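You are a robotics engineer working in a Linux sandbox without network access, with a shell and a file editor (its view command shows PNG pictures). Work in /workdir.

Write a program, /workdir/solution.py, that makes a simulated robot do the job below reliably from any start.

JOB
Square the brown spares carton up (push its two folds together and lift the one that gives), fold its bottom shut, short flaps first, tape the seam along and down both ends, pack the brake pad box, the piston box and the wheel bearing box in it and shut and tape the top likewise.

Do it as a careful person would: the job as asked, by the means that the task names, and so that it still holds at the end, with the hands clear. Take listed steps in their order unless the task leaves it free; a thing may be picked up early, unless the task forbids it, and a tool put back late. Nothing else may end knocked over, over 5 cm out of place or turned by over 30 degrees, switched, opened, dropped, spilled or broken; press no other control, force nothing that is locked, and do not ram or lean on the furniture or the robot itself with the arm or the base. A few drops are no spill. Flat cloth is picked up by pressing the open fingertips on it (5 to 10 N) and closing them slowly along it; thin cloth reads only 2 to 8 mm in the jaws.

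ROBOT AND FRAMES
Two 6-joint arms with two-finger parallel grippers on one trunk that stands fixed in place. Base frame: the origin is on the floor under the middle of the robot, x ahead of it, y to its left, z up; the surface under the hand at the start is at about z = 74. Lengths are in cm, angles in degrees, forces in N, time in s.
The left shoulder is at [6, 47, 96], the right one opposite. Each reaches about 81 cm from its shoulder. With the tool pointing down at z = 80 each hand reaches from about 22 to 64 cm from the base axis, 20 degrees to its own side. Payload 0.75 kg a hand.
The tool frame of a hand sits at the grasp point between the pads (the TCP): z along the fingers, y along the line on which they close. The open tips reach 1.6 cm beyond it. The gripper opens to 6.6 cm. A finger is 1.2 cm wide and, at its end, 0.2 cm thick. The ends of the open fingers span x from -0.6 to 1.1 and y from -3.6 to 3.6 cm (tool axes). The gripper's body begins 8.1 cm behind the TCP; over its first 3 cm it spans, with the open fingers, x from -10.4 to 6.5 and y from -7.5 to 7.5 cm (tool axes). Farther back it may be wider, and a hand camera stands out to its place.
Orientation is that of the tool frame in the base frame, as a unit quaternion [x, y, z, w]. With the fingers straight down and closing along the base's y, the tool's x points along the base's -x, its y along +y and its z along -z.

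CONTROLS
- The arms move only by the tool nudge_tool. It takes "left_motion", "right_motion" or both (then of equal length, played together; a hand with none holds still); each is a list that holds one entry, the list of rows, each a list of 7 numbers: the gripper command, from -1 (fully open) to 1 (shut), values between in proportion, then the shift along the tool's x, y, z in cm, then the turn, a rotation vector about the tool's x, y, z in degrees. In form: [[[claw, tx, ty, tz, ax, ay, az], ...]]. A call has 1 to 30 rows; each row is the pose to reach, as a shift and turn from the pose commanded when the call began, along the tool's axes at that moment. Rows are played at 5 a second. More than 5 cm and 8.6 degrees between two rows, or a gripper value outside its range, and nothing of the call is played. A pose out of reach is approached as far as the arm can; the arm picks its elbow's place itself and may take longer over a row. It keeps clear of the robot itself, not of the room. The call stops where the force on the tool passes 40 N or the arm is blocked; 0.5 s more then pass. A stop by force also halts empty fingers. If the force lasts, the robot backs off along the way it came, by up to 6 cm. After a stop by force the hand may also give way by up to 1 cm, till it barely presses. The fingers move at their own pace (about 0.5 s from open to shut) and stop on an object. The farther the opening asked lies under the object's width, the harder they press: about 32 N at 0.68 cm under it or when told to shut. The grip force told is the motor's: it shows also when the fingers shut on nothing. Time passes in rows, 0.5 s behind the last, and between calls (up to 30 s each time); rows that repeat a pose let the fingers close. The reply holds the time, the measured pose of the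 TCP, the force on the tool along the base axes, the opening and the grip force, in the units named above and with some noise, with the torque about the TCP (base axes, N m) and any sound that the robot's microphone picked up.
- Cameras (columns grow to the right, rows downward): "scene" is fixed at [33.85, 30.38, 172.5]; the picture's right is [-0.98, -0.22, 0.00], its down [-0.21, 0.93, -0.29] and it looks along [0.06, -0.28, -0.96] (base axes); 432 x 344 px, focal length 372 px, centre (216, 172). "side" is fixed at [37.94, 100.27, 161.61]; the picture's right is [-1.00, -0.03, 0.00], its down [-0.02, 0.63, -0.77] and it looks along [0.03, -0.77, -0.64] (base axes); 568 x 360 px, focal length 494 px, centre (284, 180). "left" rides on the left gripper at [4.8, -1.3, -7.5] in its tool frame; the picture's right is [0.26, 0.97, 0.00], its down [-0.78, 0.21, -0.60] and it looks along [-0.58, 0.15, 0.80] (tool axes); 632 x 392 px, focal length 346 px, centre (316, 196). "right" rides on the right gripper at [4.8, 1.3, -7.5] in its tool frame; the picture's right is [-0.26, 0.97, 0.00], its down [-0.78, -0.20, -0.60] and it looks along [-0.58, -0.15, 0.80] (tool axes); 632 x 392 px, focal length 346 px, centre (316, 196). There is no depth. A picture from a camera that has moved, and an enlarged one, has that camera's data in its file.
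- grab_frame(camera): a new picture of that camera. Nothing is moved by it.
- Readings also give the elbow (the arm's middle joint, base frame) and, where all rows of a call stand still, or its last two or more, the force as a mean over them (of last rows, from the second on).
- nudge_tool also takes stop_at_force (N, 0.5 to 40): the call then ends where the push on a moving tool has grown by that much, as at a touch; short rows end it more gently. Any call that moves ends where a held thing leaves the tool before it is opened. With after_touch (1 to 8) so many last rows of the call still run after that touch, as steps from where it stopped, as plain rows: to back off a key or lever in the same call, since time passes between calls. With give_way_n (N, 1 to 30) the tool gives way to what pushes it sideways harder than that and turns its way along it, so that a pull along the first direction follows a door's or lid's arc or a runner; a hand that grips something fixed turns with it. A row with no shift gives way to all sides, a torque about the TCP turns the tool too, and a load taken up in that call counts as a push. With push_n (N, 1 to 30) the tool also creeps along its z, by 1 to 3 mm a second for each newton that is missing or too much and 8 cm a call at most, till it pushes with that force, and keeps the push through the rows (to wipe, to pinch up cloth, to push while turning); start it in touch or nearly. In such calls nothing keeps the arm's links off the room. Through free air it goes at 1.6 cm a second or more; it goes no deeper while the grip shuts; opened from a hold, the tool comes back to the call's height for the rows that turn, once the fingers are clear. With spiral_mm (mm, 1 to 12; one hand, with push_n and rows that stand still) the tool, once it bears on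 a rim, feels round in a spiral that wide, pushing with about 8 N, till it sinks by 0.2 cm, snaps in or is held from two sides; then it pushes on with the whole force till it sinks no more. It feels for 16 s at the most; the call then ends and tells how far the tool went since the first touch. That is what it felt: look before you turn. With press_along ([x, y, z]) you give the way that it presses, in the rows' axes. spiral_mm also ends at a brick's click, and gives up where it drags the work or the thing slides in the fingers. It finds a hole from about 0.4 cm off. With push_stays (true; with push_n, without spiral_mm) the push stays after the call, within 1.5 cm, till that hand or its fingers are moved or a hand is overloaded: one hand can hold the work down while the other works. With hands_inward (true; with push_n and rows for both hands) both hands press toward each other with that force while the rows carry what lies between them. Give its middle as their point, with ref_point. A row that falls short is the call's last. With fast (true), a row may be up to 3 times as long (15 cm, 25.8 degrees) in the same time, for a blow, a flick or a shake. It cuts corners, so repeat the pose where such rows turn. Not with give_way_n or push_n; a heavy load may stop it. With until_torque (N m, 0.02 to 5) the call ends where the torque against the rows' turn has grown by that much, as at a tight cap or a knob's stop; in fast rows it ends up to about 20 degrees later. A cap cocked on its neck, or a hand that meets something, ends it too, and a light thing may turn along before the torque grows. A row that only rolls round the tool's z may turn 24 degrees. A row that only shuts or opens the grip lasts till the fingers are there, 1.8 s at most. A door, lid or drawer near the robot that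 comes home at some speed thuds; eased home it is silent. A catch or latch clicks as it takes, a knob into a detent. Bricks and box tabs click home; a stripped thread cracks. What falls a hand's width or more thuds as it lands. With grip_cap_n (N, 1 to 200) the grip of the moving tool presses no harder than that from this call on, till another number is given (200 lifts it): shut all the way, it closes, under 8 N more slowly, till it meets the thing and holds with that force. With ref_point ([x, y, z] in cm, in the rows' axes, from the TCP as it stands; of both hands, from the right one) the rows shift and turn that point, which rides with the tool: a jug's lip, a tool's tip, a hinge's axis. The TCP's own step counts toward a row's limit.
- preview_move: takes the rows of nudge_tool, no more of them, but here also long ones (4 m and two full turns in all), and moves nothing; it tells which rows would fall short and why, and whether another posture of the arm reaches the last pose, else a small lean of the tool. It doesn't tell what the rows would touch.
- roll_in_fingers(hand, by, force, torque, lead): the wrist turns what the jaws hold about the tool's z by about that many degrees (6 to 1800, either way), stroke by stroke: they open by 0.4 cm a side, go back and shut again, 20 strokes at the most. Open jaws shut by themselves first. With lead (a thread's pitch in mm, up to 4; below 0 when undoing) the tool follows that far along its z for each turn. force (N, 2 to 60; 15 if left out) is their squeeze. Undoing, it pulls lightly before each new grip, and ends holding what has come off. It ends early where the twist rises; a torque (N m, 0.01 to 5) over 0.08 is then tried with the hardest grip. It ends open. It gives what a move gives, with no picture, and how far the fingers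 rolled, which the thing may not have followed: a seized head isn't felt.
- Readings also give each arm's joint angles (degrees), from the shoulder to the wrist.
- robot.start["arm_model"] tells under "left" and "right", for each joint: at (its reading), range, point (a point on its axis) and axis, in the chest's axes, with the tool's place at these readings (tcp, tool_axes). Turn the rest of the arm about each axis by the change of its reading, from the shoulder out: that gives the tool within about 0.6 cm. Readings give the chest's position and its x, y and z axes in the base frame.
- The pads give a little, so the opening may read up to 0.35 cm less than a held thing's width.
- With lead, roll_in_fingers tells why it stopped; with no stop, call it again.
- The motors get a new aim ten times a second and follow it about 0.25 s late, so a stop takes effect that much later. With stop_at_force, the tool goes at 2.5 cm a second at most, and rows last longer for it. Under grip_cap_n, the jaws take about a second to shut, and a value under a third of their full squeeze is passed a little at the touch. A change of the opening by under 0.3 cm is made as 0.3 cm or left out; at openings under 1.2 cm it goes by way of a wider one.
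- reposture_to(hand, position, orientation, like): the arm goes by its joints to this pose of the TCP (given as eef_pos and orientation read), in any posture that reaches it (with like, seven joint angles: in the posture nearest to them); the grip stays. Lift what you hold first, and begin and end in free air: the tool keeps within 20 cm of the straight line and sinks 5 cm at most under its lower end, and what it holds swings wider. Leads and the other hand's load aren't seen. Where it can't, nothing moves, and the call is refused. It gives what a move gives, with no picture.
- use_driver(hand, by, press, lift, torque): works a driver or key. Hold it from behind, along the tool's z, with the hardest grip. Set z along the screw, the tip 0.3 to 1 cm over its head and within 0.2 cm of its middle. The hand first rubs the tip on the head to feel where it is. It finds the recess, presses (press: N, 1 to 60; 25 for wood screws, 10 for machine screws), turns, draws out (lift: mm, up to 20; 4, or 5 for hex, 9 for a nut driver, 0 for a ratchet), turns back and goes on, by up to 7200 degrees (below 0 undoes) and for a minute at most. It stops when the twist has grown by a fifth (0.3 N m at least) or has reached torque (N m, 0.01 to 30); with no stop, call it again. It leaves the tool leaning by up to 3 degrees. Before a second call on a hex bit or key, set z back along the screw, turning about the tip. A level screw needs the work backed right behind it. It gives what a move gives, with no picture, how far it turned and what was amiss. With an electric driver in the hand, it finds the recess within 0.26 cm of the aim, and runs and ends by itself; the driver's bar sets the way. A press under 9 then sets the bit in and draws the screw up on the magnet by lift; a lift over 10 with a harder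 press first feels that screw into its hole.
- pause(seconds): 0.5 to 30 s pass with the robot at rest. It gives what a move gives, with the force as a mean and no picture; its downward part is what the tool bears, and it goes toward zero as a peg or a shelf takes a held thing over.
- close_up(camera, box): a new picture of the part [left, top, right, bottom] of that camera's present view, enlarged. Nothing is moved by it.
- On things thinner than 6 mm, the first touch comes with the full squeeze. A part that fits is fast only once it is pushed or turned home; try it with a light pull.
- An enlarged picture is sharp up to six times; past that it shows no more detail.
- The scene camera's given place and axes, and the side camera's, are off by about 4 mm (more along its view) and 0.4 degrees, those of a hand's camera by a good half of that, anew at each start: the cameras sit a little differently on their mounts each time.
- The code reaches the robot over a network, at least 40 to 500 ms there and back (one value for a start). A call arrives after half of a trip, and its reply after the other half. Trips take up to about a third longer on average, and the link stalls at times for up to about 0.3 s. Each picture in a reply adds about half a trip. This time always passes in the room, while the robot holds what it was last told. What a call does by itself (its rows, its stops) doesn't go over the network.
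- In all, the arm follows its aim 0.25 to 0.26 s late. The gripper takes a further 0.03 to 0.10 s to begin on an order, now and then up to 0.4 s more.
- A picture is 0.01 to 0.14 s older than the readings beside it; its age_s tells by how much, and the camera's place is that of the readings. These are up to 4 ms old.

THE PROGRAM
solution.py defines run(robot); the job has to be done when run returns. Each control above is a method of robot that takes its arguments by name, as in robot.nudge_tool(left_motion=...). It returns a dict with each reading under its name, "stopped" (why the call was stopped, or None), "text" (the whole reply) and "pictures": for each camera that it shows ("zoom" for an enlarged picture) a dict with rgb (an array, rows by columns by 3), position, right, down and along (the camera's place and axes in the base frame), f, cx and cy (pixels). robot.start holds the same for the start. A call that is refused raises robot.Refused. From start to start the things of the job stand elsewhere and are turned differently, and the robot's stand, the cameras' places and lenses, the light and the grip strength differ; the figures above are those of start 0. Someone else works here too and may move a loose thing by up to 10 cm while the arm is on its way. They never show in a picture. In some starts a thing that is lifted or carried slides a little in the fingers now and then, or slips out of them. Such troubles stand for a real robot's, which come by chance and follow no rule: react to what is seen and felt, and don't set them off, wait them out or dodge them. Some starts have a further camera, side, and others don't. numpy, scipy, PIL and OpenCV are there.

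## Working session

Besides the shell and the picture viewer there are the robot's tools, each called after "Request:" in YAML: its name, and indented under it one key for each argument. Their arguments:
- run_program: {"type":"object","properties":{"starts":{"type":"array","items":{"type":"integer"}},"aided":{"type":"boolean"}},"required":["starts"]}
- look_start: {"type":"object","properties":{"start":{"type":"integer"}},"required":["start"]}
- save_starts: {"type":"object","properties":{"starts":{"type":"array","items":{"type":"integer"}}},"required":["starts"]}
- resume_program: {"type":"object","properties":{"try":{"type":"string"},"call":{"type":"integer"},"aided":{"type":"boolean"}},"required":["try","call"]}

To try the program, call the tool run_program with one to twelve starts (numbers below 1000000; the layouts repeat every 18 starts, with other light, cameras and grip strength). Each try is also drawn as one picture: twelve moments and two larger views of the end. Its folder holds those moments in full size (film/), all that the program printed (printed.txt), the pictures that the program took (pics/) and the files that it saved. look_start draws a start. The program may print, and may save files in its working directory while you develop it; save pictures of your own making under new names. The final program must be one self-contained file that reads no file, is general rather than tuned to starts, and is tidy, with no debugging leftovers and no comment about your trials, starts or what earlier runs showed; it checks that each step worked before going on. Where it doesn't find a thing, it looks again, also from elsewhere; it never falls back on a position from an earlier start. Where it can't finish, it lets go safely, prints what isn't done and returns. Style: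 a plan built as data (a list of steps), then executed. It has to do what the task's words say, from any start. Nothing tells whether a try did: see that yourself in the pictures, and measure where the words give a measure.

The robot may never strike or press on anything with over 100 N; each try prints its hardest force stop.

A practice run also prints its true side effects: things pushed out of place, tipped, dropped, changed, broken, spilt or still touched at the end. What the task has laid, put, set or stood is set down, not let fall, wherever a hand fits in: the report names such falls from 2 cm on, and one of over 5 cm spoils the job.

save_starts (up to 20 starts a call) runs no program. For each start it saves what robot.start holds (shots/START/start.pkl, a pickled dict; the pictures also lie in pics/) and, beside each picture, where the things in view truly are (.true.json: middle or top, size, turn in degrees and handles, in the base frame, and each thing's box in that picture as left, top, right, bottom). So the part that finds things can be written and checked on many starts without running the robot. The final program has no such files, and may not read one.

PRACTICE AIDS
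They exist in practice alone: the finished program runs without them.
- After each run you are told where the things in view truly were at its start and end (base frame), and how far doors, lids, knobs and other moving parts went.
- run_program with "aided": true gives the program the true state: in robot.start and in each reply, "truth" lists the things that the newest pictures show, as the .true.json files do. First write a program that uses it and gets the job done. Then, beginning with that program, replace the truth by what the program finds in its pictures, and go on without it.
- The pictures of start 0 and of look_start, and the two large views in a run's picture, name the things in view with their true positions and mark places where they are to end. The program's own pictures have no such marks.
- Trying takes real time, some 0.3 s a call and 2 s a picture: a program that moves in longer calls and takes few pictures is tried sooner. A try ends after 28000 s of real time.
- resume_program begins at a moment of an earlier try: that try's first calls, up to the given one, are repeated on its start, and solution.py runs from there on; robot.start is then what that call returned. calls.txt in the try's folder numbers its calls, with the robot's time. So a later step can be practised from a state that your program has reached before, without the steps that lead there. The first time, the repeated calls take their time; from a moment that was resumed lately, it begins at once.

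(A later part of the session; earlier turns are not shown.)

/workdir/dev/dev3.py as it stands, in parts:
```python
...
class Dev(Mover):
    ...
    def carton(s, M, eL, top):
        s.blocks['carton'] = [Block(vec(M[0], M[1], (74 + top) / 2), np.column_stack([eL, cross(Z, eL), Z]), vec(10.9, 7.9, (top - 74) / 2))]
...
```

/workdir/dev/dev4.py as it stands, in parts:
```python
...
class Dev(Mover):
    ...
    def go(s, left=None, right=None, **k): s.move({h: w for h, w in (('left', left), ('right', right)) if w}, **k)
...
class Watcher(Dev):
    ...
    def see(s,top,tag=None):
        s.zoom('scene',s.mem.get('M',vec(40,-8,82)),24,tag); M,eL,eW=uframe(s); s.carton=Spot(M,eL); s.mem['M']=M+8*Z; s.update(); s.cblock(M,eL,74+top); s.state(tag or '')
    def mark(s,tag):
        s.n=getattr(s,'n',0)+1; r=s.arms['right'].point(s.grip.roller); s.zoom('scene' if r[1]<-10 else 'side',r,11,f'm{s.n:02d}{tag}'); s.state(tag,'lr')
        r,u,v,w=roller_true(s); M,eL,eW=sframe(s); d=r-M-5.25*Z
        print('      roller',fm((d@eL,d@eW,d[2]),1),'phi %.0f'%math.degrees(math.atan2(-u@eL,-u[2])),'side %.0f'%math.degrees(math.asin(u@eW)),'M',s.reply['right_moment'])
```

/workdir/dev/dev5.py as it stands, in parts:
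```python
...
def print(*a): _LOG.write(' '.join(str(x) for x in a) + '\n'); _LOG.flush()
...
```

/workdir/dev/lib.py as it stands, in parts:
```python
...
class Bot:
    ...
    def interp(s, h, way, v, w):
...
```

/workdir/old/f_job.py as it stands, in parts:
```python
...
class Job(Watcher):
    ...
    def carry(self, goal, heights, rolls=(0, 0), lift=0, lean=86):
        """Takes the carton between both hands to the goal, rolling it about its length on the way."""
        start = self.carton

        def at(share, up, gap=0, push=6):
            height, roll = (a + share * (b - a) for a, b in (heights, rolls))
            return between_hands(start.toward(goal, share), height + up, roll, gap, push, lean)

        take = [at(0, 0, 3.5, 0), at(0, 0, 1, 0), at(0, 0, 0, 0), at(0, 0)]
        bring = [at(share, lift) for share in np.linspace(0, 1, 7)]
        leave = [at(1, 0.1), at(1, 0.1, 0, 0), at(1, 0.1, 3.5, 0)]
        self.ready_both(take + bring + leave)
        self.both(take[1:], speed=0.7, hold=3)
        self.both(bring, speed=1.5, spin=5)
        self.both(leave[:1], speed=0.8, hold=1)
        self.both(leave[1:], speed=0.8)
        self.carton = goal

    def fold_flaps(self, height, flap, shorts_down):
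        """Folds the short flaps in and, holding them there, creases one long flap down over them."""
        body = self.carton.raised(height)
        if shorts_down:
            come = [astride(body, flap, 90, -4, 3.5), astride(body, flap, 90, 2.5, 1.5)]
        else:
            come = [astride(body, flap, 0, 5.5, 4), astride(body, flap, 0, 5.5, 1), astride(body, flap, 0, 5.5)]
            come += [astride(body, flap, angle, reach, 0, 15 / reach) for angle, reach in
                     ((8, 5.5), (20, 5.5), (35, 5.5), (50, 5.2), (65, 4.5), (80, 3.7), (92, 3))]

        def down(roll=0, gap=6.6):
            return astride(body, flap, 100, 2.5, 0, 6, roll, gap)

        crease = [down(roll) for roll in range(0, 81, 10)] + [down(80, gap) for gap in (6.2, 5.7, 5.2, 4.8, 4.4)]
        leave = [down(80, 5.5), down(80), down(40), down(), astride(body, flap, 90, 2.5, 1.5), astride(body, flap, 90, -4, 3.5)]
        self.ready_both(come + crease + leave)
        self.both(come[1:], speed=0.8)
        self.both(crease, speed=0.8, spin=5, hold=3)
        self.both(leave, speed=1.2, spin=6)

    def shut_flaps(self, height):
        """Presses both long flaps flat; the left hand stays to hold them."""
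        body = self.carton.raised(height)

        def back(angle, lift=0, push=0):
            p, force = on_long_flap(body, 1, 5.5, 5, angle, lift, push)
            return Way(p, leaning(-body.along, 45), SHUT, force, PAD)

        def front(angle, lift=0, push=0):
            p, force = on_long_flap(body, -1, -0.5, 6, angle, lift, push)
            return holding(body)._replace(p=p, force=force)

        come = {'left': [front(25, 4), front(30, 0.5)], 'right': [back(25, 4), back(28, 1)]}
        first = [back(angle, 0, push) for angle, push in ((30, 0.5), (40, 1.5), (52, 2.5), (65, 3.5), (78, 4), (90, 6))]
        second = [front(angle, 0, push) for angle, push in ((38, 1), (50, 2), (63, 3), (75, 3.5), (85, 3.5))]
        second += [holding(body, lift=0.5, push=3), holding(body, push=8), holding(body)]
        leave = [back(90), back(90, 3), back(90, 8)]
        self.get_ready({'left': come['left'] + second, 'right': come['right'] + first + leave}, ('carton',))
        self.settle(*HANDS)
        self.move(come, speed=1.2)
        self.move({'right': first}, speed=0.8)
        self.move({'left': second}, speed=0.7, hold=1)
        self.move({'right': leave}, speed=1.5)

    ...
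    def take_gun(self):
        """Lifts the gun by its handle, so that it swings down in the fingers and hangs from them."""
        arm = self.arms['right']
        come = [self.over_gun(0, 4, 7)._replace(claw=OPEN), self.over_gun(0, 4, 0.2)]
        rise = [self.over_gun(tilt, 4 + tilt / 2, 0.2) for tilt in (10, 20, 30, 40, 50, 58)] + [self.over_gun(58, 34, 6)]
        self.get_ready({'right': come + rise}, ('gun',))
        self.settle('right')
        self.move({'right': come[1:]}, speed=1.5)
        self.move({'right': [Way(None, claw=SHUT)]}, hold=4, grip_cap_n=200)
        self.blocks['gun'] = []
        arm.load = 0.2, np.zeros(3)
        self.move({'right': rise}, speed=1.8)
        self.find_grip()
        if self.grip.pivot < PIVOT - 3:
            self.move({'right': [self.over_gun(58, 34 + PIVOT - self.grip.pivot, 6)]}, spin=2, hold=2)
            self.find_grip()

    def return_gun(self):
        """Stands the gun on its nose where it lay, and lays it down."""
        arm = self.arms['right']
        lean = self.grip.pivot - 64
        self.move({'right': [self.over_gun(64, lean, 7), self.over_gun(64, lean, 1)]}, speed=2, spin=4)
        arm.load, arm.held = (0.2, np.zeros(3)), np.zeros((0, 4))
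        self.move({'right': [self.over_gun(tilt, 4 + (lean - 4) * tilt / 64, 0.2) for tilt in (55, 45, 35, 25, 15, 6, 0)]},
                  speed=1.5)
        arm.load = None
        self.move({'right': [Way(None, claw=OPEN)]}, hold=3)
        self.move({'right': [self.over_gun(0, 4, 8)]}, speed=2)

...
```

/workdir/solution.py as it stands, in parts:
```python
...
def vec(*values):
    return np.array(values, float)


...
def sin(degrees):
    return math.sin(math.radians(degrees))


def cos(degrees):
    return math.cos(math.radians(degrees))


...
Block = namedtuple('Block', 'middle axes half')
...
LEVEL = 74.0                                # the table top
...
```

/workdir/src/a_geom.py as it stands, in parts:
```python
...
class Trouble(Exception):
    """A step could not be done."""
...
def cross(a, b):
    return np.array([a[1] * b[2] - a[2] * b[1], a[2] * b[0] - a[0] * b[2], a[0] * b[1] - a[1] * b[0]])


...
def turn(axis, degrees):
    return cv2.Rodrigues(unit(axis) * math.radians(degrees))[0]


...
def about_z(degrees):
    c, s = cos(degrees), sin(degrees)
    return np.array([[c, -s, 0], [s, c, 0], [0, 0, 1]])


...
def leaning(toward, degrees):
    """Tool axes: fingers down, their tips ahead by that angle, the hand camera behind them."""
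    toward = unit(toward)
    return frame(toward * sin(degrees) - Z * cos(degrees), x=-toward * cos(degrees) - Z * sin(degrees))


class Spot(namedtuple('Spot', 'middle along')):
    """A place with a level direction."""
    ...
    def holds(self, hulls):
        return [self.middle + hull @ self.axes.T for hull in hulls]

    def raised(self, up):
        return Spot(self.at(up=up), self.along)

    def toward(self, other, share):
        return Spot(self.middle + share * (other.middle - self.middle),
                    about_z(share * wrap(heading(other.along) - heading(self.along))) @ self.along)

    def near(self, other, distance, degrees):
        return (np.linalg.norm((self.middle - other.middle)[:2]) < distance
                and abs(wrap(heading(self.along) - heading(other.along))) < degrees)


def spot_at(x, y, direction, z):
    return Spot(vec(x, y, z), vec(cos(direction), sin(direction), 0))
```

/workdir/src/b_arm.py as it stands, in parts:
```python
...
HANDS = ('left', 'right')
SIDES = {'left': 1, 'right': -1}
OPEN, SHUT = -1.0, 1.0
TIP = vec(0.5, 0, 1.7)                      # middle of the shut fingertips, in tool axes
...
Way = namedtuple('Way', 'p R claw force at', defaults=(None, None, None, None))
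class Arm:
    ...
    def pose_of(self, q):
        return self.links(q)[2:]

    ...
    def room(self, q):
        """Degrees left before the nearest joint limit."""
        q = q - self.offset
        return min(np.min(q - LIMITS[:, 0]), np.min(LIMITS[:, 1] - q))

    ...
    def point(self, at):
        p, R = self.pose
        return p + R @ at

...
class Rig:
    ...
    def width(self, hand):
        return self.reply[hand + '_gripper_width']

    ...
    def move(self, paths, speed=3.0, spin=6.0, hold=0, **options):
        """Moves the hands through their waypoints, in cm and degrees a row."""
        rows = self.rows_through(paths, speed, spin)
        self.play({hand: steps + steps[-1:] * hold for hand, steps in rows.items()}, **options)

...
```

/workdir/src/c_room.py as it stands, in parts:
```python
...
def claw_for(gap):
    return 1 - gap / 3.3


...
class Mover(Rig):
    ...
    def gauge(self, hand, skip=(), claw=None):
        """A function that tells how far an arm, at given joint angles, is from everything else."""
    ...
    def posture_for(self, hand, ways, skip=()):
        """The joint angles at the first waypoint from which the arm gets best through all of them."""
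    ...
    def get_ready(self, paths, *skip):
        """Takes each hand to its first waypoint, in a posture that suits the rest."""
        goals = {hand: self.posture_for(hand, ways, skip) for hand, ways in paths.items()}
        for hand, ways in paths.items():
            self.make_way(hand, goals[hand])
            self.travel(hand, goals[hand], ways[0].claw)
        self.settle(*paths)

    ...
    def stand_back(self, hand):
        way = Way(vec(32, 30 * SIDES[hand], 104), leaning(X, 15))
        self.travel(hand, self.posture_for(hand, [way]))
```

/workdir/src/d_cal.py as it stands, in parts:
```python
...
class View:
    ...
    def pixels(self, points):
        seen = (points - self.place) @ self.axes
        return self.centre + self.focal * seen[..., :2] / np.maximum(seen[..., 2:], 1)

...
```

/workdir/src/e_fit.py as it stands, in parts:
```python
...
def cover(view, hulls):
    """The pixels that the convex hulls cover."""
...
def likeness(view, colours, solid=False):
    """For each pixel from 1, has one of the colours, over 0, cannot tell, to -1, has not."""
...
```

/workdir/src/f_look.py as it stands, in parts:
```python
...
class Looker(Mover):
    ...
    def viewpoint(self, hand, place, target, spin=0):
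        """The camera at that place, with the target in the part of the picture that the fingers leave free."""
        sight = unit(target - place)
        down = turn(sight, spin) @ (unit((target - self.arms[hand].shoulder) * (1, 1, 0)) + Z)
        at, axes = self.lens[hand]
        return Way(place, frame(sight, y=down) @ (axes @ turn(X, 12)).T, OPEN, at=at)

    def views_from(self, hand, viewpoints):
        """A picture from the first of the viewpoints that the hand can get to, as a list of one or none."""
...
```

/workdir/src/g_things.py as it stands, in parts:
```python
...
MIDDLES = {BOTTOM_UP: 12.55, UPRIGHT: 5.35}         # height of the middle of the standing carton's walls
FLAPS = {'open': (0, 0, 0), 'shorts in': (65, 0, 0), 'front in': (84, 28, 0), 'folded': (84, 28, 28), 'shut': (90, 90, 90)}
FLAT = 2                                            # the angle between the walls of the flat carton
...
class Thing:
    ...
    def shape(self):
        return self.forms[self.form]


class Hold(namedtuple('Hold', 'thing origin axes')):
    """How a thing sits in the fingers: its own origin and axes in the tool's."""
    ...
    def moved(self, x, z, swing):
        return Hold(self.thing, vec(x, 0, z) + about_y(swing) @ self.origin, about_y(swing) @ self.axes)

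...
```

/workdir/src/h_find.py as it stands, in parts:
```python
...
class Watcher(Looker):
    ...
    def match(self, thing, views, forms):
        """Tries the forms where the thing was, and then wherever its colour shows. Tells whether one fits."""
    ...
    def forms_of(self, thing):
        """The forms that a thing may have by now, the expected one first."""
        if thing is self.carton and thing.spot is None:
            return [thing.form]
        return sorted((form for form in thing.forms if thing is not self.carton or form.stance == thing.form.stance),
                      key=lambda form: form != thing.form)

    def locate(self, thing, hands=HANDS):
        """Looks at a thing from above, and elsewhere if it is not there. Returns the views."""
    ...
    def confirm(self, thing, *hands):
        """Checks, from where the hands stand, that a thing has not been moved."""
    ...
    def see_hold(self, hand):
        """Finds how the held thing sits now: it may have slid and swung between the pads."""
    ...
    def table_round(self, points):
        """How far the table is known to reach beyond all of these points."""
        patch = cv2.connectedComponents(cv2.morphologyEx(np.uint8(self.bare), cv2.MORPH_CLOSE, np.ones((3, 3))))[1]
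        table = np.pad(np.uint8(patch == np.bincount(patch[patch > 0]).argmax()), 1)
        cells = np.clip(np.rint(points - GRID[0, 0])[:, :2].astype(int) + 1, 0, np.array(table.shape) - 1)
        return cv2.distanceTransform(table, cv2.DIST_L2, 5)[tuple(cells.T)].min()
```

```bash
cd /workdir
cat > src/i_poses.py <<'E'

# --------------------------------------------------------------------------- poses of the hands at the work
LEAD = vec(0, 0, 1.7)                       # the front corner of leaning fingertips
PAD = vec(0.8, 0, 1.7)                      # where leaning fingertips bear on something level
GRASP, PIVOT = 1.6, 105                     # where the fingers take the gun's handle, and its angle in them at work


def on_flat(spot, lift=0, push=0):
    """The open fingertips on the middle of the flat carton."""
    return Way(spot.at(up=0.7 + lift), leaning(spot.across, 0), OPEN, -push * Z, TIP)


def at_folds(front, wall, push=0, gap=0, lift=0):
    """Shut fingertips in the two folds of the lying carton, whose walls stand at that angle to its lower long wall."""
    left, right = (np.interp(wall, [20, 90], leans) for leans in ([22, 40], [15, 30]))
    under = np.interp(wall, [0, 12, 60, 90], [0.16, -0.35, -0.35, 0])
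    return {'left': Way(front.at(-10.5 - 0.3 * sin(wall) - gap, 0, sin(left) - 0.25 + lift), leaning(front.along, left),
                        SHUT, push * front.along - min(push, 1.5) * Z, LEAD),
            'right': Way(front.at(10.55 + 15 * cos(wall) + gap, 0, 15 * sin(wall) + under + lift), leaning(-front.along, right),
                         SHUT, -push * front.along, LEAD)}


def past_square(hinge, angle, push=1.5):
    """The left fingertips lift the long wall about its hinge while the right ones pin the short wall upright."""
    wall = hinge.along * cos(angle) - Z * sin(angle)
    return {'left': Way(hinge.at(up=0.45) - 21.3 * wall, leaning(hinge.along, 54), SHUT, push * wall, LEAD),
            'right': Way(hinge.at(up=15.15), leaning(-hinge.along, 30), SHUT, -7 * Z, LEAD)}


def between_hands(spot, height, roll=0, gap=0, push=0, lean=86):
    """Both hands with spread fingertips on the carton's short walls, rolled about its length."""
    return {hand: Way(spot.at(-side * (10.9 + gap), 0, height), turn(-spot.along, roll) @ leaning(side * spot.along, lean),
                      claw_for(3.3), side * push * spot.along, TIP) for hand, side in SIDES.items()}


def astride(body, flap, angle, reach, lift=0, push=0, roll=0, gap=6.6):
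    """Both open hands astride the ends of a long flap (-1 front, 1 back), the inner fingertip on the short flap."""
    ways = {}
    for hand, side in SIDES.items():
        inward = side * body.along
        normal, outward = Z * sin(angle) - inward * cos(angle), inward * sin(angle) + Z * cos(angle)
        R = leaning(inward, 55)
        outer = flap * np.sign(R[:, 1] @ body.across)
        ways[hand] = Way(body.at(-side * 10.67, flap * 2.48, 4.7) + reach * outward + (0.3 + lift) * normal,
                         R @ about_z(outer * roll), claw_for(gap), -push * normal, vec(0.6, -outer * (gap / 2 + 0.1), 1.7))
    return ways


def on_long_flap(body, flap, along, reach, angle, lift=0, push=0):
    """A point on the outside of a long flap, and a push there."""
    inward = -flap * body.across
    normal, outward = Z * sin(angle) - inward * cos(angle), inward * sin(angle) + Z * cos(angle)
    return body.at(along, flap * 7.68, 5.05) + reach * outward + (0.25 + lift) * normal, -push * normal


def holding(body, along=-0.5, across=1.6, lift=0, push=15, brace=0):
    """The shut left fingers, camera up, lying across the seam from the front."""
    skew, lean = (np.interp(across, [-6.2, -1], ends) for ends in ([32, 18], [42, 63]))
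    R = leaning(body.along * sin(skew) + body.across * cos(skew), lean) @ about_z(180)
    return Way(body.at(along, across, 5.3 + lift), R, SHUT, brace * body.along - push * Z, LEAD)


def on_gun(spot, tilt, lean, lift=0):
    """The hand on the gun's handle while the gun stands on its nose, tilted up by that angle."""
    length = 24.75 - GRASP
    return Way(spot.at(GRASP + length * (1 - cos(tilt)) + 2.9 * sin(tilt), 0, length * sin(tilt) + 2.9 * cos(tilt) + lift),
               leaning(spot.along, lean))


def with_roller(hold, body, along, up, slant, push=(0, 0), across=0):
    """The gun's roller at a place measured from the seam's middle, the handle ahead by the slant; allows for the grip's give."""
    force = push[0] * body.along + push[1] * Z
    u, v = -Z * cos(slant) - body.along * sin(slant), Z * sin(slant) - body.along * cos(slant)
    R = np.column_stack([u, v, cross(u, v)]) @ hold.axes.T
    roller, middle = hold.points(ROLLER), hold.points(GUN_MIDDLE)
    moment = (cross(R @ roller, -force) + cross(R @ middle, -9.81 * GUN_MASS * Z)) @ cross(u, v) / 100
    give = turn(hold.axes[:, 2], np.sign(moment) * np.interp(abs(moment), [0, 0.5, 0.9, 1.3, 2.5], [0, 1.8, 5.5, 7, 8]))
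    return Way(body.at(along, across, 5.25 + up), R @ give.T, SHUT, force, give @ roller)


def on_box(spot, lean, ahead, height):
    """Ways to a box along the open fingers, and up with it."""
    R, p = leaning(spot.along, lean), spot.at(ahead, 0, height)
    return [Way(p - 7 * R[:, 2], R, OPEN), Way(p, R), Way(p + 6 * Z, R)]
E
cat > src/j_job.py <<'E'

# --------------------------------------------------------------------------- the job
FLAT_PLACE, TAPE_PLACE, PACK_PLACE = (spot_at(x, y, direction, LEVEL) for x, y, direction in
                                      ((41, -8, -90), (40.5, -16, -101), (40.5, 2, -90)))
WORK_PLACE = [Block(vec(40.5, -8, LEVEL), np.eye(3), vec(14, 25, 9)), Block(vec(40.5, 20, LEVEL), np.eye(3), vec(5, 6, 9))]
# Where the hand goes in the carton with each box: its place, direction and lean, and how it takes the box.
Slot = namedtuple('Slot', 'along across direction lean first_lean ahead depth on')
SLOTS = {BRAKE: Slot(5, 3.1, 54, 32, 26, 2.2, -0.15, None), PISTON: Slot(-5.5, 2.7, 133, 27, 27, 0.8, 0, None),
         BEARING: Slot(5, 3.1, 54, 32, 32, 1.7, 0.3, BRAKE)}
FLOOR, LOWEST = 0.75, 5.4                   # heights of the carton's inner floor, and of the TCP as deep as the hand fits in


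def gap_between(points, blocks):
    """The least level distance of the points from the blocks."""
    return min((np.linalg.norm(np.maximum(np.abs((points - middle) @ axes) - half, 0), axis=1).min()
                for middle, axes, half in blocks), default=np.inf)


def footprint(spot, size):
    return spot.holds([np.mgrid[-0.5:0.5:5j, -0.5:0.5:3j, 0:1:2j].reshape(3, -1).T * size])[0]


class Job(Watcher):
    """The steps of the job. Each looks first, does what is still to do, and checks the result."""

    def __init__(self, robot):
        super().__init__(robot)
        self.packed = []

    def both(self, stages, **options):
        self.move({hand: [stage[hand] for stage in stages] for hand in HANDS}, **options)

    def ready_both(self, stages):
        self.get_ready({hand: [stage[hand] for stage in stages] for hand in HANDS}, CARTON)
        self.confirm(self.carton, *HANDS)

    @property
    def body(self):
        """The middle of the standing carton's walls."""
        return self.carton.spot.raised(MIDDLES[self.carton.form.stance])

    # ------------------------------------------------------------------ moving the carton
    def bring(self, goal):
        for _ in range(4):
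            self.see(self.carton)
            if self.carton.spot.near(goal, 2.5, 6):
                return
            if self.carton.form.stance == LYING:
                self.drag(goal)
            elif self.carton.form.stance == BOTTOM_UP:
                self.carry(goal, self.carton.form, (MIDDLES[BOTTOM_UP],) * 2, lift=1.5)
            else:
                self.carry(goal, self.carton.form, (6.5, 6.5), lean=65)
        raise Trouble('the carton could not be brought to its place')

    def drag(self, goal):
        """Slides the flat carton over the table under the right fingertips."""
        start = self.carton.spot
        come = [on_flat(start, 13), on_flat(start, 1), on_flat(start), on_flat(start, push=8)]
        slide = [on_flat(start.toward(goal, share), push=8) for share in (0.25, 0.5, 0.75, 1)]
        leave = [on_flat(goal), on_flat(goal, 5)]
        self.get_ready({'right': come + slide + leave}, CARTON)
        self.confirm(self.carton, 'right')
        self.move({'right': come[1:]}, speed=1.2, hold=2)
        self.move({'right': slide}, speed=1, spin=3, hold=2)
        self.move({'right': leave}, speed=1.2)
        self.put(self.carton, goal)

    def carry(self, goal, form, heights, rolls=(0, 0), lift=0, lean=86):
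        """Takes the carton between both hands to the goal, rolling it about its length on the way."""
        start = self.carton.spot

        def at(share, up, gap=0, push=6):
            height, roll = (a + share * (b - a) for a, b in (heights, rolls))
            return between_hands(start.toward(goal, share), height + up, roll, gap, push, lean)

        take = [at(0, 0, 3.5, 0), at(0, 0, 1, 0), at(0, 0, 0, 0), at(0, 0)]
        bring = [at(share, lift) for share in np.linspace(0, 1, 7)]
        leave = [at(1, 0.1), at(1, 0.1, 0, 0), at(1, 0.1, 3.5, 0)]
        self.ready_both(take + bring + leave)
        self.both(take[1:], speed=0.7, hold=3)
        self.both(bring, speed=1.5, spin=5)
        self.put(self.carton, goal, form)
        self.both(leave[:1], speed=0.8, hold=1)
        self.both(leave[1:], speed=0.8)

    def square(self):
        """Opens the flat carton by its two folds, and creases it past square so that it stays open."""
        self.see(self.carton)
        if self.carton.form.state >= 68:
            return
        if self.carton.form.state == FLAT:
            self.clear_work_place()
            self.bring(FLAT_PLACE)
        spot, wall = self.carton.spot, self.carton.form.state
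        front = Spot(spot.at(-7.5 * cos(wall)), spot.along)
        wall = 0 if wall == FLAT else wall

        def pushing(angle):
            return at_folds(front, angle, np.interp(angle, [16, 30, 40, 88], [10, 8, 6, 1]))

        come = [at_folds(front, wall, 0, 3, 3), at_folds(front, wall, 0, 1.5, 0.2), at_folds(front, wall)]
        rise = [pushing(angle) for angle in (12, 16, 22, 30, 40, 50, 60, 70, 80, 88) if angle > wall]
        self.ready_both(come + rise)
        self.both(come[1:2], speed=1.2)
        self.both(come[2:], speed=0.4)
        for share in (1 / 3, 2 / 3, 1):
            self.both([at_folds(front, wall, share * pushing(wall)['left'].force @ front.along)], hold=1)
        self.both([pushing(angle) for angle in (wall, wall + 3.5, wall + 7.5)], speed=0.22)
        for stage in (rise[:-5], rise[-5:]):
            self.both(stage or rise[:1], speed=0.8)
            left, right = (self.arms[hand].point(LEAD) for hand in HANDS)
            if abs(np.linalg.norm(right - left) - np.linalg.norm(np.subtract(*[way.p for way in (stage or rise[:1])[-1].values()]))) > 1.3:
                raise Trouble('the fingertips have left the folds')
        hinge = Spot(vec(*left[:2], LEVEL) + 21.3 * front.along, front.along)
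        self.both([past_square(hinge, 0)], spin=3)
        self.both([past_square(hinge, angle) for angle in (5, 10, 20, 30, 37, 43)], speed=1, hold=3)
        self.both([past_square(hinge, angle, 1) for angle in (35, 25, 15, 5, 0)], speed=1.5)
        self.move({'left': [Way(hinge.at(-25.3, 0, 1.5), at=LEAD)]}, speed=1.5)
        self.move({'right': [Way(hinge.at(up=18), at=LEAD)]}, speed=1)
        self.put(self.carton, Spot(hinge.at(-9.2), hinge.along), Form(LYING, 80))
        self.locate(self.carton)
        if self.carton.form.state < 68:
            raise Trouble('the carton has not stayed square')

    def stand_up(self):
        self.see(self.carton)
        if self.carton.form.stance == LYING:
            self.carry(PACK_PLACE, Form(BOTTOM_UP, 'open'), (7.7, MIDDLES[BOTTOM_UP]), (0, 90), lift=5.5)
            self.locate(self.carton)

    def turn_over(self):
        self.see(self.carton)
        if self.carton.form.stance == BOTTOM_UP:
            self.carry(PACK_PLACE, Form(UPRIGHT, 'open'), (8.9, 8.9), (-90, 90), lift=4.5)
            self.locate(self.carton)

    # ------------------------------------------------------------------ folding
    def fold(self):
        """Folds the short flaps in, and the long ones over them."""
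        self.see(self.carton)
        if self.carton.form.state in ('folded', 'shut'):
            return
        self.bring(PACK_PLACE)
        for flap, state in ((-1, 'front in'), (1, 'folded')):
            self.crease(flap, self.carton.form.state == 'front in')
            self.put(self.carton, self.carton.spot, self.carton.form._replace(state=state))
            self.locate(self.carton)
            if self.carton.form.state not in (state, 'folded'):
                raise Trouble('the flaps have not stayed folded')

    def crease(self, flap, shorts_down):
        """Folds the short flaps in and, holding them there, creases one long flap down over them."""
        at = partial(astride, self.body, flap)
        if shorts_down:
            come = [at(90, -4, 3.5), at(90, 2.5, 1.5)]
        else:
            come = [at(0, 5.5, 4), at(0, 5.5, 1), at(0, 5.5)]
            come += [at(angle, reach, 0, 15 / reach) for angle, reach in
                     ((8, 5.5), (20, 5.5), (35, 5.5), (50, 5.2), (65, 4.5), (80, 3.7), (92, 3))]
        down = partial(at, 100, 2.5, 0, 6)
        crease = [down(roll) for roll in range(0, 81, 10)] + [down(80, gap) for gap in (6.2, 5.7, 5.2, 4.8, 4.4)]
        leave = [down(80, 5.5), down(80), down(40), down(), at(90, 2.5, 1.5), at(90, -4, 3.5)]
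        self.ready_both(come + crease + leave)
        self.both(come[1:], speed=0.8)
        self.both(crease, speed=0.8, spin=5, hold=3)
        self.both(leave, speed=1.2)

    def shut_flaps(self):
        """Presses both long flaps flat; the left hand stays to hold them."""
        body = self.body

        def back(angle, lift=0, push=0):
            p, force = on_long_flap(body, 1, 5.5, 5, angle, lift, push)
            return Way(p, leaning(-body.along, 45), SHUT, force, PAD)

        def front(angle, lift=0, push=0):
            p, force = on_long_flap(body, -1, -0.5, 6, angle, lift, push)
            return holding(body)._replace(p=p, force=force)

        come = [{'left': front(25, 4), 'right': back(25, 4)}, {'left': front(30, 0.5), 'right': back(28, 1)}]
        first = [back(angle, 0, push) for angle, push in ((30, 0.5), (40, 1.5), (52, 2.5), (65, 3.5), (78, 4), (90, 6))]
        second = [front(angle, 0, push) for angle, push in ((38, 1), (50, 2), (63, 3), (75, 3.5), (85, 3.5))]
        second += [holding(body, lift=0.5, push=3), holding(body, push=8), holding(body)]
        leave = [back(90), back(90, 3), back(90, 8)]
        self.ready_both(come + [{'left': second[0], 'right': way} for way in first + leave]
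                        + [{'left': way, 'right': leave[-1]} for way in second])
        self.both(come[1:], speed=1.2)
        self.move({'right': first}, speed=0.8)
        self.move({'left': second}, speed=0.7, hold=1)
        self.move({'right': leave}, speed=1.5)
        self.put(self.carton, self.carton.spot, self.carton.form._replace(state='shut'))

    # ------------------------------------------------------------------ taping
    def tape(self):
        """Lays one strip up one end, along the seam and down the other end."""
        self.see(self.carton)
        if self.carton.form.state == 'shut' and self.tape_shows():
            return
        self.see(self.gun, ['right'])
        self.bring(TAPE_PLACE)
        self.shut_flaps()
        self.take_gun()
        self.start_strip()
        self.end_strip()
        self.return_gun()
        self.move({'left': [holding(self.body, -2, 0.5, 0, 0), holding(self.body, -2, 0, 9, 0)]}, speed=1.5)
        if not self.tape_shows():
            raise Trouble('the tape does not hold the seam and both ends')

    def roller(self, *place, **options):
        return with_roller(self.arms['right'].hold, self.body, *place, **options)

    def take_gun(self):
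        """Lifts the gun by its handle, so that it swings down in the fingers and hangs from them."""
        arm, at = self.arms['right'], partial(on_gun, self.gun.spot)
        come = [at(0, 4, 7)._replace(claw=OPEN), at(0, 4, 0.2)]
        rise = [at(tilt, 4 + tilt / 2, 0.2) for tilt in (10, 20, 30, 40, 50, 58)] + [at(58, 34, 6)]
        self.get_ready({'right': come + rise}, GUN)
        self.confirm(self.gun, 'right')
        self.grasp('right', self.gun, self.gun.spot, come[1], 2.1, 200)
        arm.load = GUN_MASS / 2, np.zeros(3)
        self.move({'right': rise}, speed=1.8)
        arm.hold = arm.hold.moved(0, 0, 98 - arm.hold.pivot)
        self.see_gun()
        if arm.hold.pivot < PIVOT - 3:
            self.move({'right': [at(58, 34 + PIVOT - arm.hold.pivot, 6)]}, spin=2, hold=2)
            self.see_gun()

    def see_gun(self):
        arm = self.arms['right']
        self.see_hold('right')
        arm.load = GUN_MASS, arm.hold.points(GUN_MIDDLE)

    def return_gun(self):
        """Stands the gun on its nose where it lay, and lays it down."""
        arm, at = self.arms['right'], partial(on_gun, self.gun.spot)
        lean = arm.hold.pivot - 64
        self.move({'right': [at(64, lean, 7), at(64, lean, 1)]}, speed=2, spin=4)
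        arm.load = GUN_MASS / 2, np.zeros(3)
        self.move({'right': [at(tilt, 4 + (lean - 4) * tilt / 64, 0.2) for tilt in (55, 45, 35, 25, 15, 6, 0)]}, speed=1.5)
        self.release('right', self.gun.spot, at(0, 4, 8))

    def start_strip(self):
        """Sticks the tape to the left end and rolls it up and along the seam."""
        roller, hold = self.roller, partial(holding, self.body)
        self.move({'right': [roller(26, 0, 20, across=7), roller(15, 3, 35, across=9), roller(0, 3, 45, across=11),
                             roller(-14, 3, 45, across=9), roller(-15.5, 2, 38)]})
        self.see_gun()
        self.move({'right': [roller(-14.2, -1, 28), roller(-13.2, -5.6, 15)]}, speed=1.5)
        self.mark('wall')
        self.move({'right': [roller(-11.85, -5.6, 15, (push, 0)) for push in (0, 4, 9)],
                   'left': [hold(brace=brace) for brace in (0, -1, -3.5)]}, speed=0.4, hold=4)
        self.mark('stick')
        self.move({'right': [roller(-11.85, -4, 17, (7.5, 2)), roller(-11.85, -1.2, 23, (7, 3))]}, speed=0.4)
        self.mark('up')
        self.move({'right': [roller(-11.85, -0.2, 24, (4, 2)), roller(-11.6, 0.8, 24, (3, 0.5)), roller(-10.6, 1, 24, (2, -1)),
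                             roller(-9, 1, 24, (1.5, -2.5))],
                   'left': [hold(brace=-1.5), hold()]}, speed=0.3)
        self.mark('edge')
        self.move({'left': [hold(push=0), hold(0, 0.5, 0.8, 0), hold(0, -6.2, 0.8, 0), hold(0, -6.2, 0, 11)]}, speed=1)
        self.move({'right': [roller(along, 1, slant, (4, -8)) for along, slant in ((-8, 24), (0, 27), (8, 34))],
                   'left': [hold(0, -6.2, 0, 11, -1.5)]}, speed=0.6)
        self.mark('top')

    def end_strip(self):
        """Rolls the tape over the right edge and down that end, and cuts it there."""
        roller, hold = self.roller, partial(holding, self.body, -2, 0.5)
        self.move({'left': [holding(self.body, 0, -6.2, lift, 0) for lift in (0, 1)] + [hold(1, 0), hold()]}, speed=1)
        self.move({'right': [roller(9.5, 1, 40, (3.5, -7)), roller(11, 1, 44, (2.5, -3)), roller(13.2, 1, 48, (1, 0))]},
                  speed=0.4, spin=2)
        self.move({'right': [roller(13.2, -1.2, 54), roller(11.85, -1.2, 54), roller(11.85, -1.2, 54, (-6, -1))],
                   'left': [hold(), hold(), hold(brace=3)]}, speed=0.4, hold=2)
        self.mark('over')
        self.heard = ''
        for depth, slant in ((3, 54), (4, 54), (4.8, 54), (5.3, 50), (5.3, 44), (5.3, 38), (5.3, 30)):
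            self.move({'right': [roller(11.85, -depth, slant, (-6, -2))]}, speed=0.4, spin=2)
            self.mark(f'down{depth}_{slant}')
            if 'snap' in self.heard:
                break
        self.move({'right': [roller(11.85, -depth, slant), roller(14.5, -depth + 0.5, slant), roller(19, 1, 25)],
                   'left': [hold()]}, speed=1)

    def tape_shows(self):
        """Looks at both ends of the carton. Tells whether its flaps are shut under a strip that runs down each end."""
        body, views = self.body, []
        for hand, side in SIDES.items():
            views += self.views_from(hand, (self.viewpoint(hand, body.at(-side * far, -aside, up), body.at(-side * 7, 0, 4), spin)
                                            for far, aside, up in ((32, 6, 22), (28, 8, 26), (24, 8, 28)) for spin in (0, 40, -40)))
        if len(views) < 2 or not self.match(self.carton, views, self.forms_of(self.carton)):
            raise Trouble('the carton could not be made out from its ends')
        body, shares = self.body, []
        for view, side in zip(views, SIDES.values()):
            score = likeness(view, ['tape'])
            for start, end in (((0, 5.3), (10, 5.3)), ((10.9, 4.5), (10.9, 2))):
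                points = [body.at(-side * along, across, up) for along, up in np.linspace(start, end, 10) for across in (-0.6, 0.6)]
                shares.append((cv2.remap(score, np.float32([view.pixels(np.array(points))]), None, cv2.INTER_NEAREST) > 0).mean())
        self.last_shares = shares
        return self.carton.form.state == 'shut' and min(shares) > 0.7

    # ------------------------------------------------------------------ boxes
    def grasp(self, hand, thing, spot, way, width, squeeze):
        arm = self.arms[hand]
        self.move({hand: [way]}, speed=1.5)
        self.move({hand: [Way(None, claw=SHUT)]}, hold=5, grip_cap_n=squeeze)
        if abs(self.width(hand) - width) > 0.6:
            raise Trouble(f'the fingers have not closed on the {thing.name}')
        p, R = arm.pose
        middle = R.T @ (spot.middle - p)
        arm.hold = Hold(thing, middle * (1, 0, 1), leaning(X, math.degrees(math.acos(-R[2, 2]))).T)
        del self.blocks[thing.name]

    def release(self, hand, spot, away, claw=OPEN):
        arm = self.arms[hand]
        thing, arm.hold, arm.load = arm.hold.thing, None, None
        self.move({hand: [Way(None, claw=claw)]}, hold=4)
        self.put(thing, spot)
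        self.move({hand: [away._replace(claw=claw)]}, speed=1.5)

    def pick(self, hand, box, spot, ways):
        self.get_ready({hand: ways}, box.name)
        self.confirm(box, hand)
        self.grasp(hand, box, spot, ways[1], box.form[1], 15)
        self.move({hand: ways[2:]}, speed=1.5)

    def set_down(self, hand, spot):
        """Sets the held box on the table, level."""
        arm = self.arms[hand]

        def at(lift):
            R = spot.axes @ arm.hold.axes.T
            return Way(spot.at(up=lift) - R @ arm.hold.origin, R)

        self.get_ready({hand: [at(5), at(0.3)]})
        with suppress(Trouble):
            self.see_hold(hand)
        down = at(-0.05)
        self.move({hand: [at(1.5), down]}, speed=1, hold=1)
        self.release(hand, spot, Way(down.p - 6 * down.R[:, 2] + Z))

    def can(self, hand, ways, *skip):
        with suppress(NoRoom):
            return self.arms[hand].room(self.posture_for(hand, ways, skip)) > 6
        return False

    def into_carton(self, slot, spot, height):
        R = leaning(about_z(slot.direction) @ spot.along, slot.lean)
        return [Way(spot.at(slot.along, slot.across, up), R) for up in (24, height)]

    def packing_grasps(self, box, spot, carton):
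        """Hands and ways that take a box standing at the spot as its place in the carton needs."""
        slot = SLOTS[box.name]
        for hand in HANDS:
            for way in (1, -1):
                end = Spot(spot.middle, way * spot.along)
                ways = on_box(end, slot.first_lean, min(slot.ahead, box.form[0] / 4), box.form[2] - slot.depth)
                if self.can(hand, ways, box.name) and self.can(hand, self.into_carton(slot, carton, LOWEST), CARTON, *BOXES):
                    yield hand, end, ways

    def in_the_way(self, spot, size, more=0):
        flat = self.blocks[CARTON] if self.carton.form.stance == LYING else []
        return gap_between(footprint(spot, size), WORK_PLACE + flat) < 0.5 + more

    def clear_work_place(self):
        """Sets aside the boxes that stand where the carton and the hands have to go."""
        boxes = sorted((self.things[name] for name in BOXES), key=lambda box: -box.spot.middle[1])
        for box in boxes:
            if self.in_the_way(box.spot, box.form):
                self.set_aside(box, lambda spot: not self.in_the_way(spot, box.form, 1))

    def set_aside(self, box, suits):
        """Moves a box to the nearest free and suitable spot of the table from which it can be packed."""
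        self.see(box, [HANDS[box.spot.middle[1] < 0]])
        height = max(2.3, box.form[2] - 1.2)
        ends = [Spot(box.spot.middle, way * box.spot.along) for way in (1, -1)]
        grasps = [(hand, end, lean) for lean in (20, 35, 5, 50) for hand in HANDS for end in ends
                  if self.can(hand, on_box(end, lean, 0, height), box.name)]
        others = [block for name, blocks in self.blocks.items() if name not in ('table', box.name) for block in blocks]
        places = sorted(((x, y) for x in range(24, 65, 2) for y in range(-40, 60, 2)),
                        key=lambda place: np.linalg.norm(place - box.spot.middle[:2]))
        for x, y in places:
            for direction in (0, -30, 30, -60, 60, -90):
                spot = spot_at(x, y, direction, LEVEL)
                points = footprint(spot, box.form)
                if not suits(spot) or gap_between(points, others) < 3 or self.table_round(points) < 3:
                    continue
                if next(self.packing_grasps(box, spot, PACK_PLACE), None):
                    for hand, end, lean in grasps:
                        if self.can(hand, on_box(spot, lean, 0, height), box.name):
                            self.pick(hand, box, end, on_box(end, lean, 0, height))
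                            self.set_down(hand, spot)
                            self.locate(box, [hand])
                            return
        raise Trouble(f'there is no place to set the {box.name} aside')

    def pack(self, name):
        box, slot = self.things[name], SLOTS[name]
        self.bring(PACK_PLACE)
        if not box.fresh and self.lies_in_carton(box):
            return
        self.see(box, [HANDS[box.spot.middle[1] < 0]])
        if not next(self.packing_grasps(box, box.spot, self.carton.spot), None):
            self.set_aside(box, lambda spot: True)
        grasp = next(self.packing_grasps(box, box.spot, self.carton.spot), None)
        if grasp is None:
            raise Trouble(f'the {name} cannot be taken as the carton needs')
        hand, end, ways = grasp
        arm = self.arms[hand]
        self.pick(hand, box, end, ways)
        self.get_ready({hand: self.into_carton(slot, self.carton.spot, LOWEST)}, CARTON, *BOXES)
        slide, _, swing = self.see_hold(hand)
        if abs(slide) > 1 or abs(swing) > 12:
            raise Trouble(f'the {name} has slid in the fingers')
        below = -(arm.hold.points(box.shape[0]) @ arm.pose_of(arm.aim)[1].T)[:, 2].min()
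        floor = FLOOR + (self.things[slot.on].form[2] if slot.on else 0)
        above, down = self.into_carton(slot, self.carton.spot, max(LOWEST, floor + below))
        self.move({hand: [down]}, speed=1.2, hold=2)
        self.release(hand, self.carton.spot, above, max(OPEN, claw_for(self.width(hand) + 1)))
        del self.blocks[name]
        if not self.lies_in_carton(box):
            raise Trouble(f'the {name} does not show in the carton')

    def lies_in_carton(self, box):
        views = self.locate(self.carton)
        inside = self.carton.spot.holds([CORNERS * (10, 7, 4) + 5 * Z])
        return max((likeness(view, box.colours)[cover(view, inside) > 0] > 0.5).sum() for view in views) > 400

    # ------------------------------------------------------------------ ending
    def withdraw(self):
        for hand in HANDS:
            self.stand_back(hand)

    def recover(self):
        """Puts down what the hands hold, and takes them away from the work."""
        for thing in self.things.values():
            thing.fresh = False
        for hand in reversed(HANDS):
            arm = self.arms[hand]
            if arm.hold and self.width(hand) < 1:
                self.put(arm.hold.thing, arm.hold.thing.spot)
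                arm.hold = arm.load = None
            if arm.hold:
                self.move({hand: [Way(arm.pose_of(arm.aim)[0] + 5 * Z)]}, speed=1)
                self.return_gun() if arm.hold.thing is self.gun else self.set_down(hand, arm.hold.thing.spot)
        self.move({hand: [Way(None)] for hand in HANDS}, hold=1)
        for hand, arm in self.arms.items():
            p, R = arm.pose_of(arm.aim)
            if self.gauge(hand)(arm.aim) < 2:
                with suppress(NoRoom):
                    self.move({hand: [Way(p - 4 * R[:, 2] + Z)]}, speed=1)
E
cat > src/y_plan.py <<'E'

# --------------------------------------------------------------------------- the plan
Step = namedtuple('Step', 'words action')
PLAN = [Step('calibrate the arms', Job.calibrate),
        Step('find the things', Job.survey),
        Step('square the carton up', Job.square),
        Step('stand it bottom up', Job.stand_up),
        Step('fold its bottom shut', Job.fold),
        Step('tape its bottom', Job.tape),
        Step('turn it over', Job.turn_over),
        *[Step(f'pack the {name}', partial(Job.pack, name=name)) for name in BOXES],
        Step('fold its top shut', Job.fold),
        Step('tape its top', Job.tape),
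        Step('take the hands away', Job.withdraw)]
TRIES = 4


def carry_out(job, step):
    """Tells whether the step worked; after a trouble the hands let go safely and try anew."""
    for _ in range(TRIES):
        try:
            step.action(job)
            return True
        except (Trouble, job.robot.Refused) as trouble:
            print(f'Trouble at "{step.words}": {trouble}')
            with suppress(Trouble, job.robot.Refused):
                job.recover()
    return False
E
cat > src/z_run.py <<'E'


def run(robot):
    job = Job(robot)
    for number, step in enumerate(PLAN):
        if not carry_out(job, step):
            with suppress(Trouble, robot.Refused):
                job.withdraw()
            print('Not done:', '; '.join(step.words for step in PLAN[number:]))
            return
    print('The job is done.')
E
```

```text
(no output)
```

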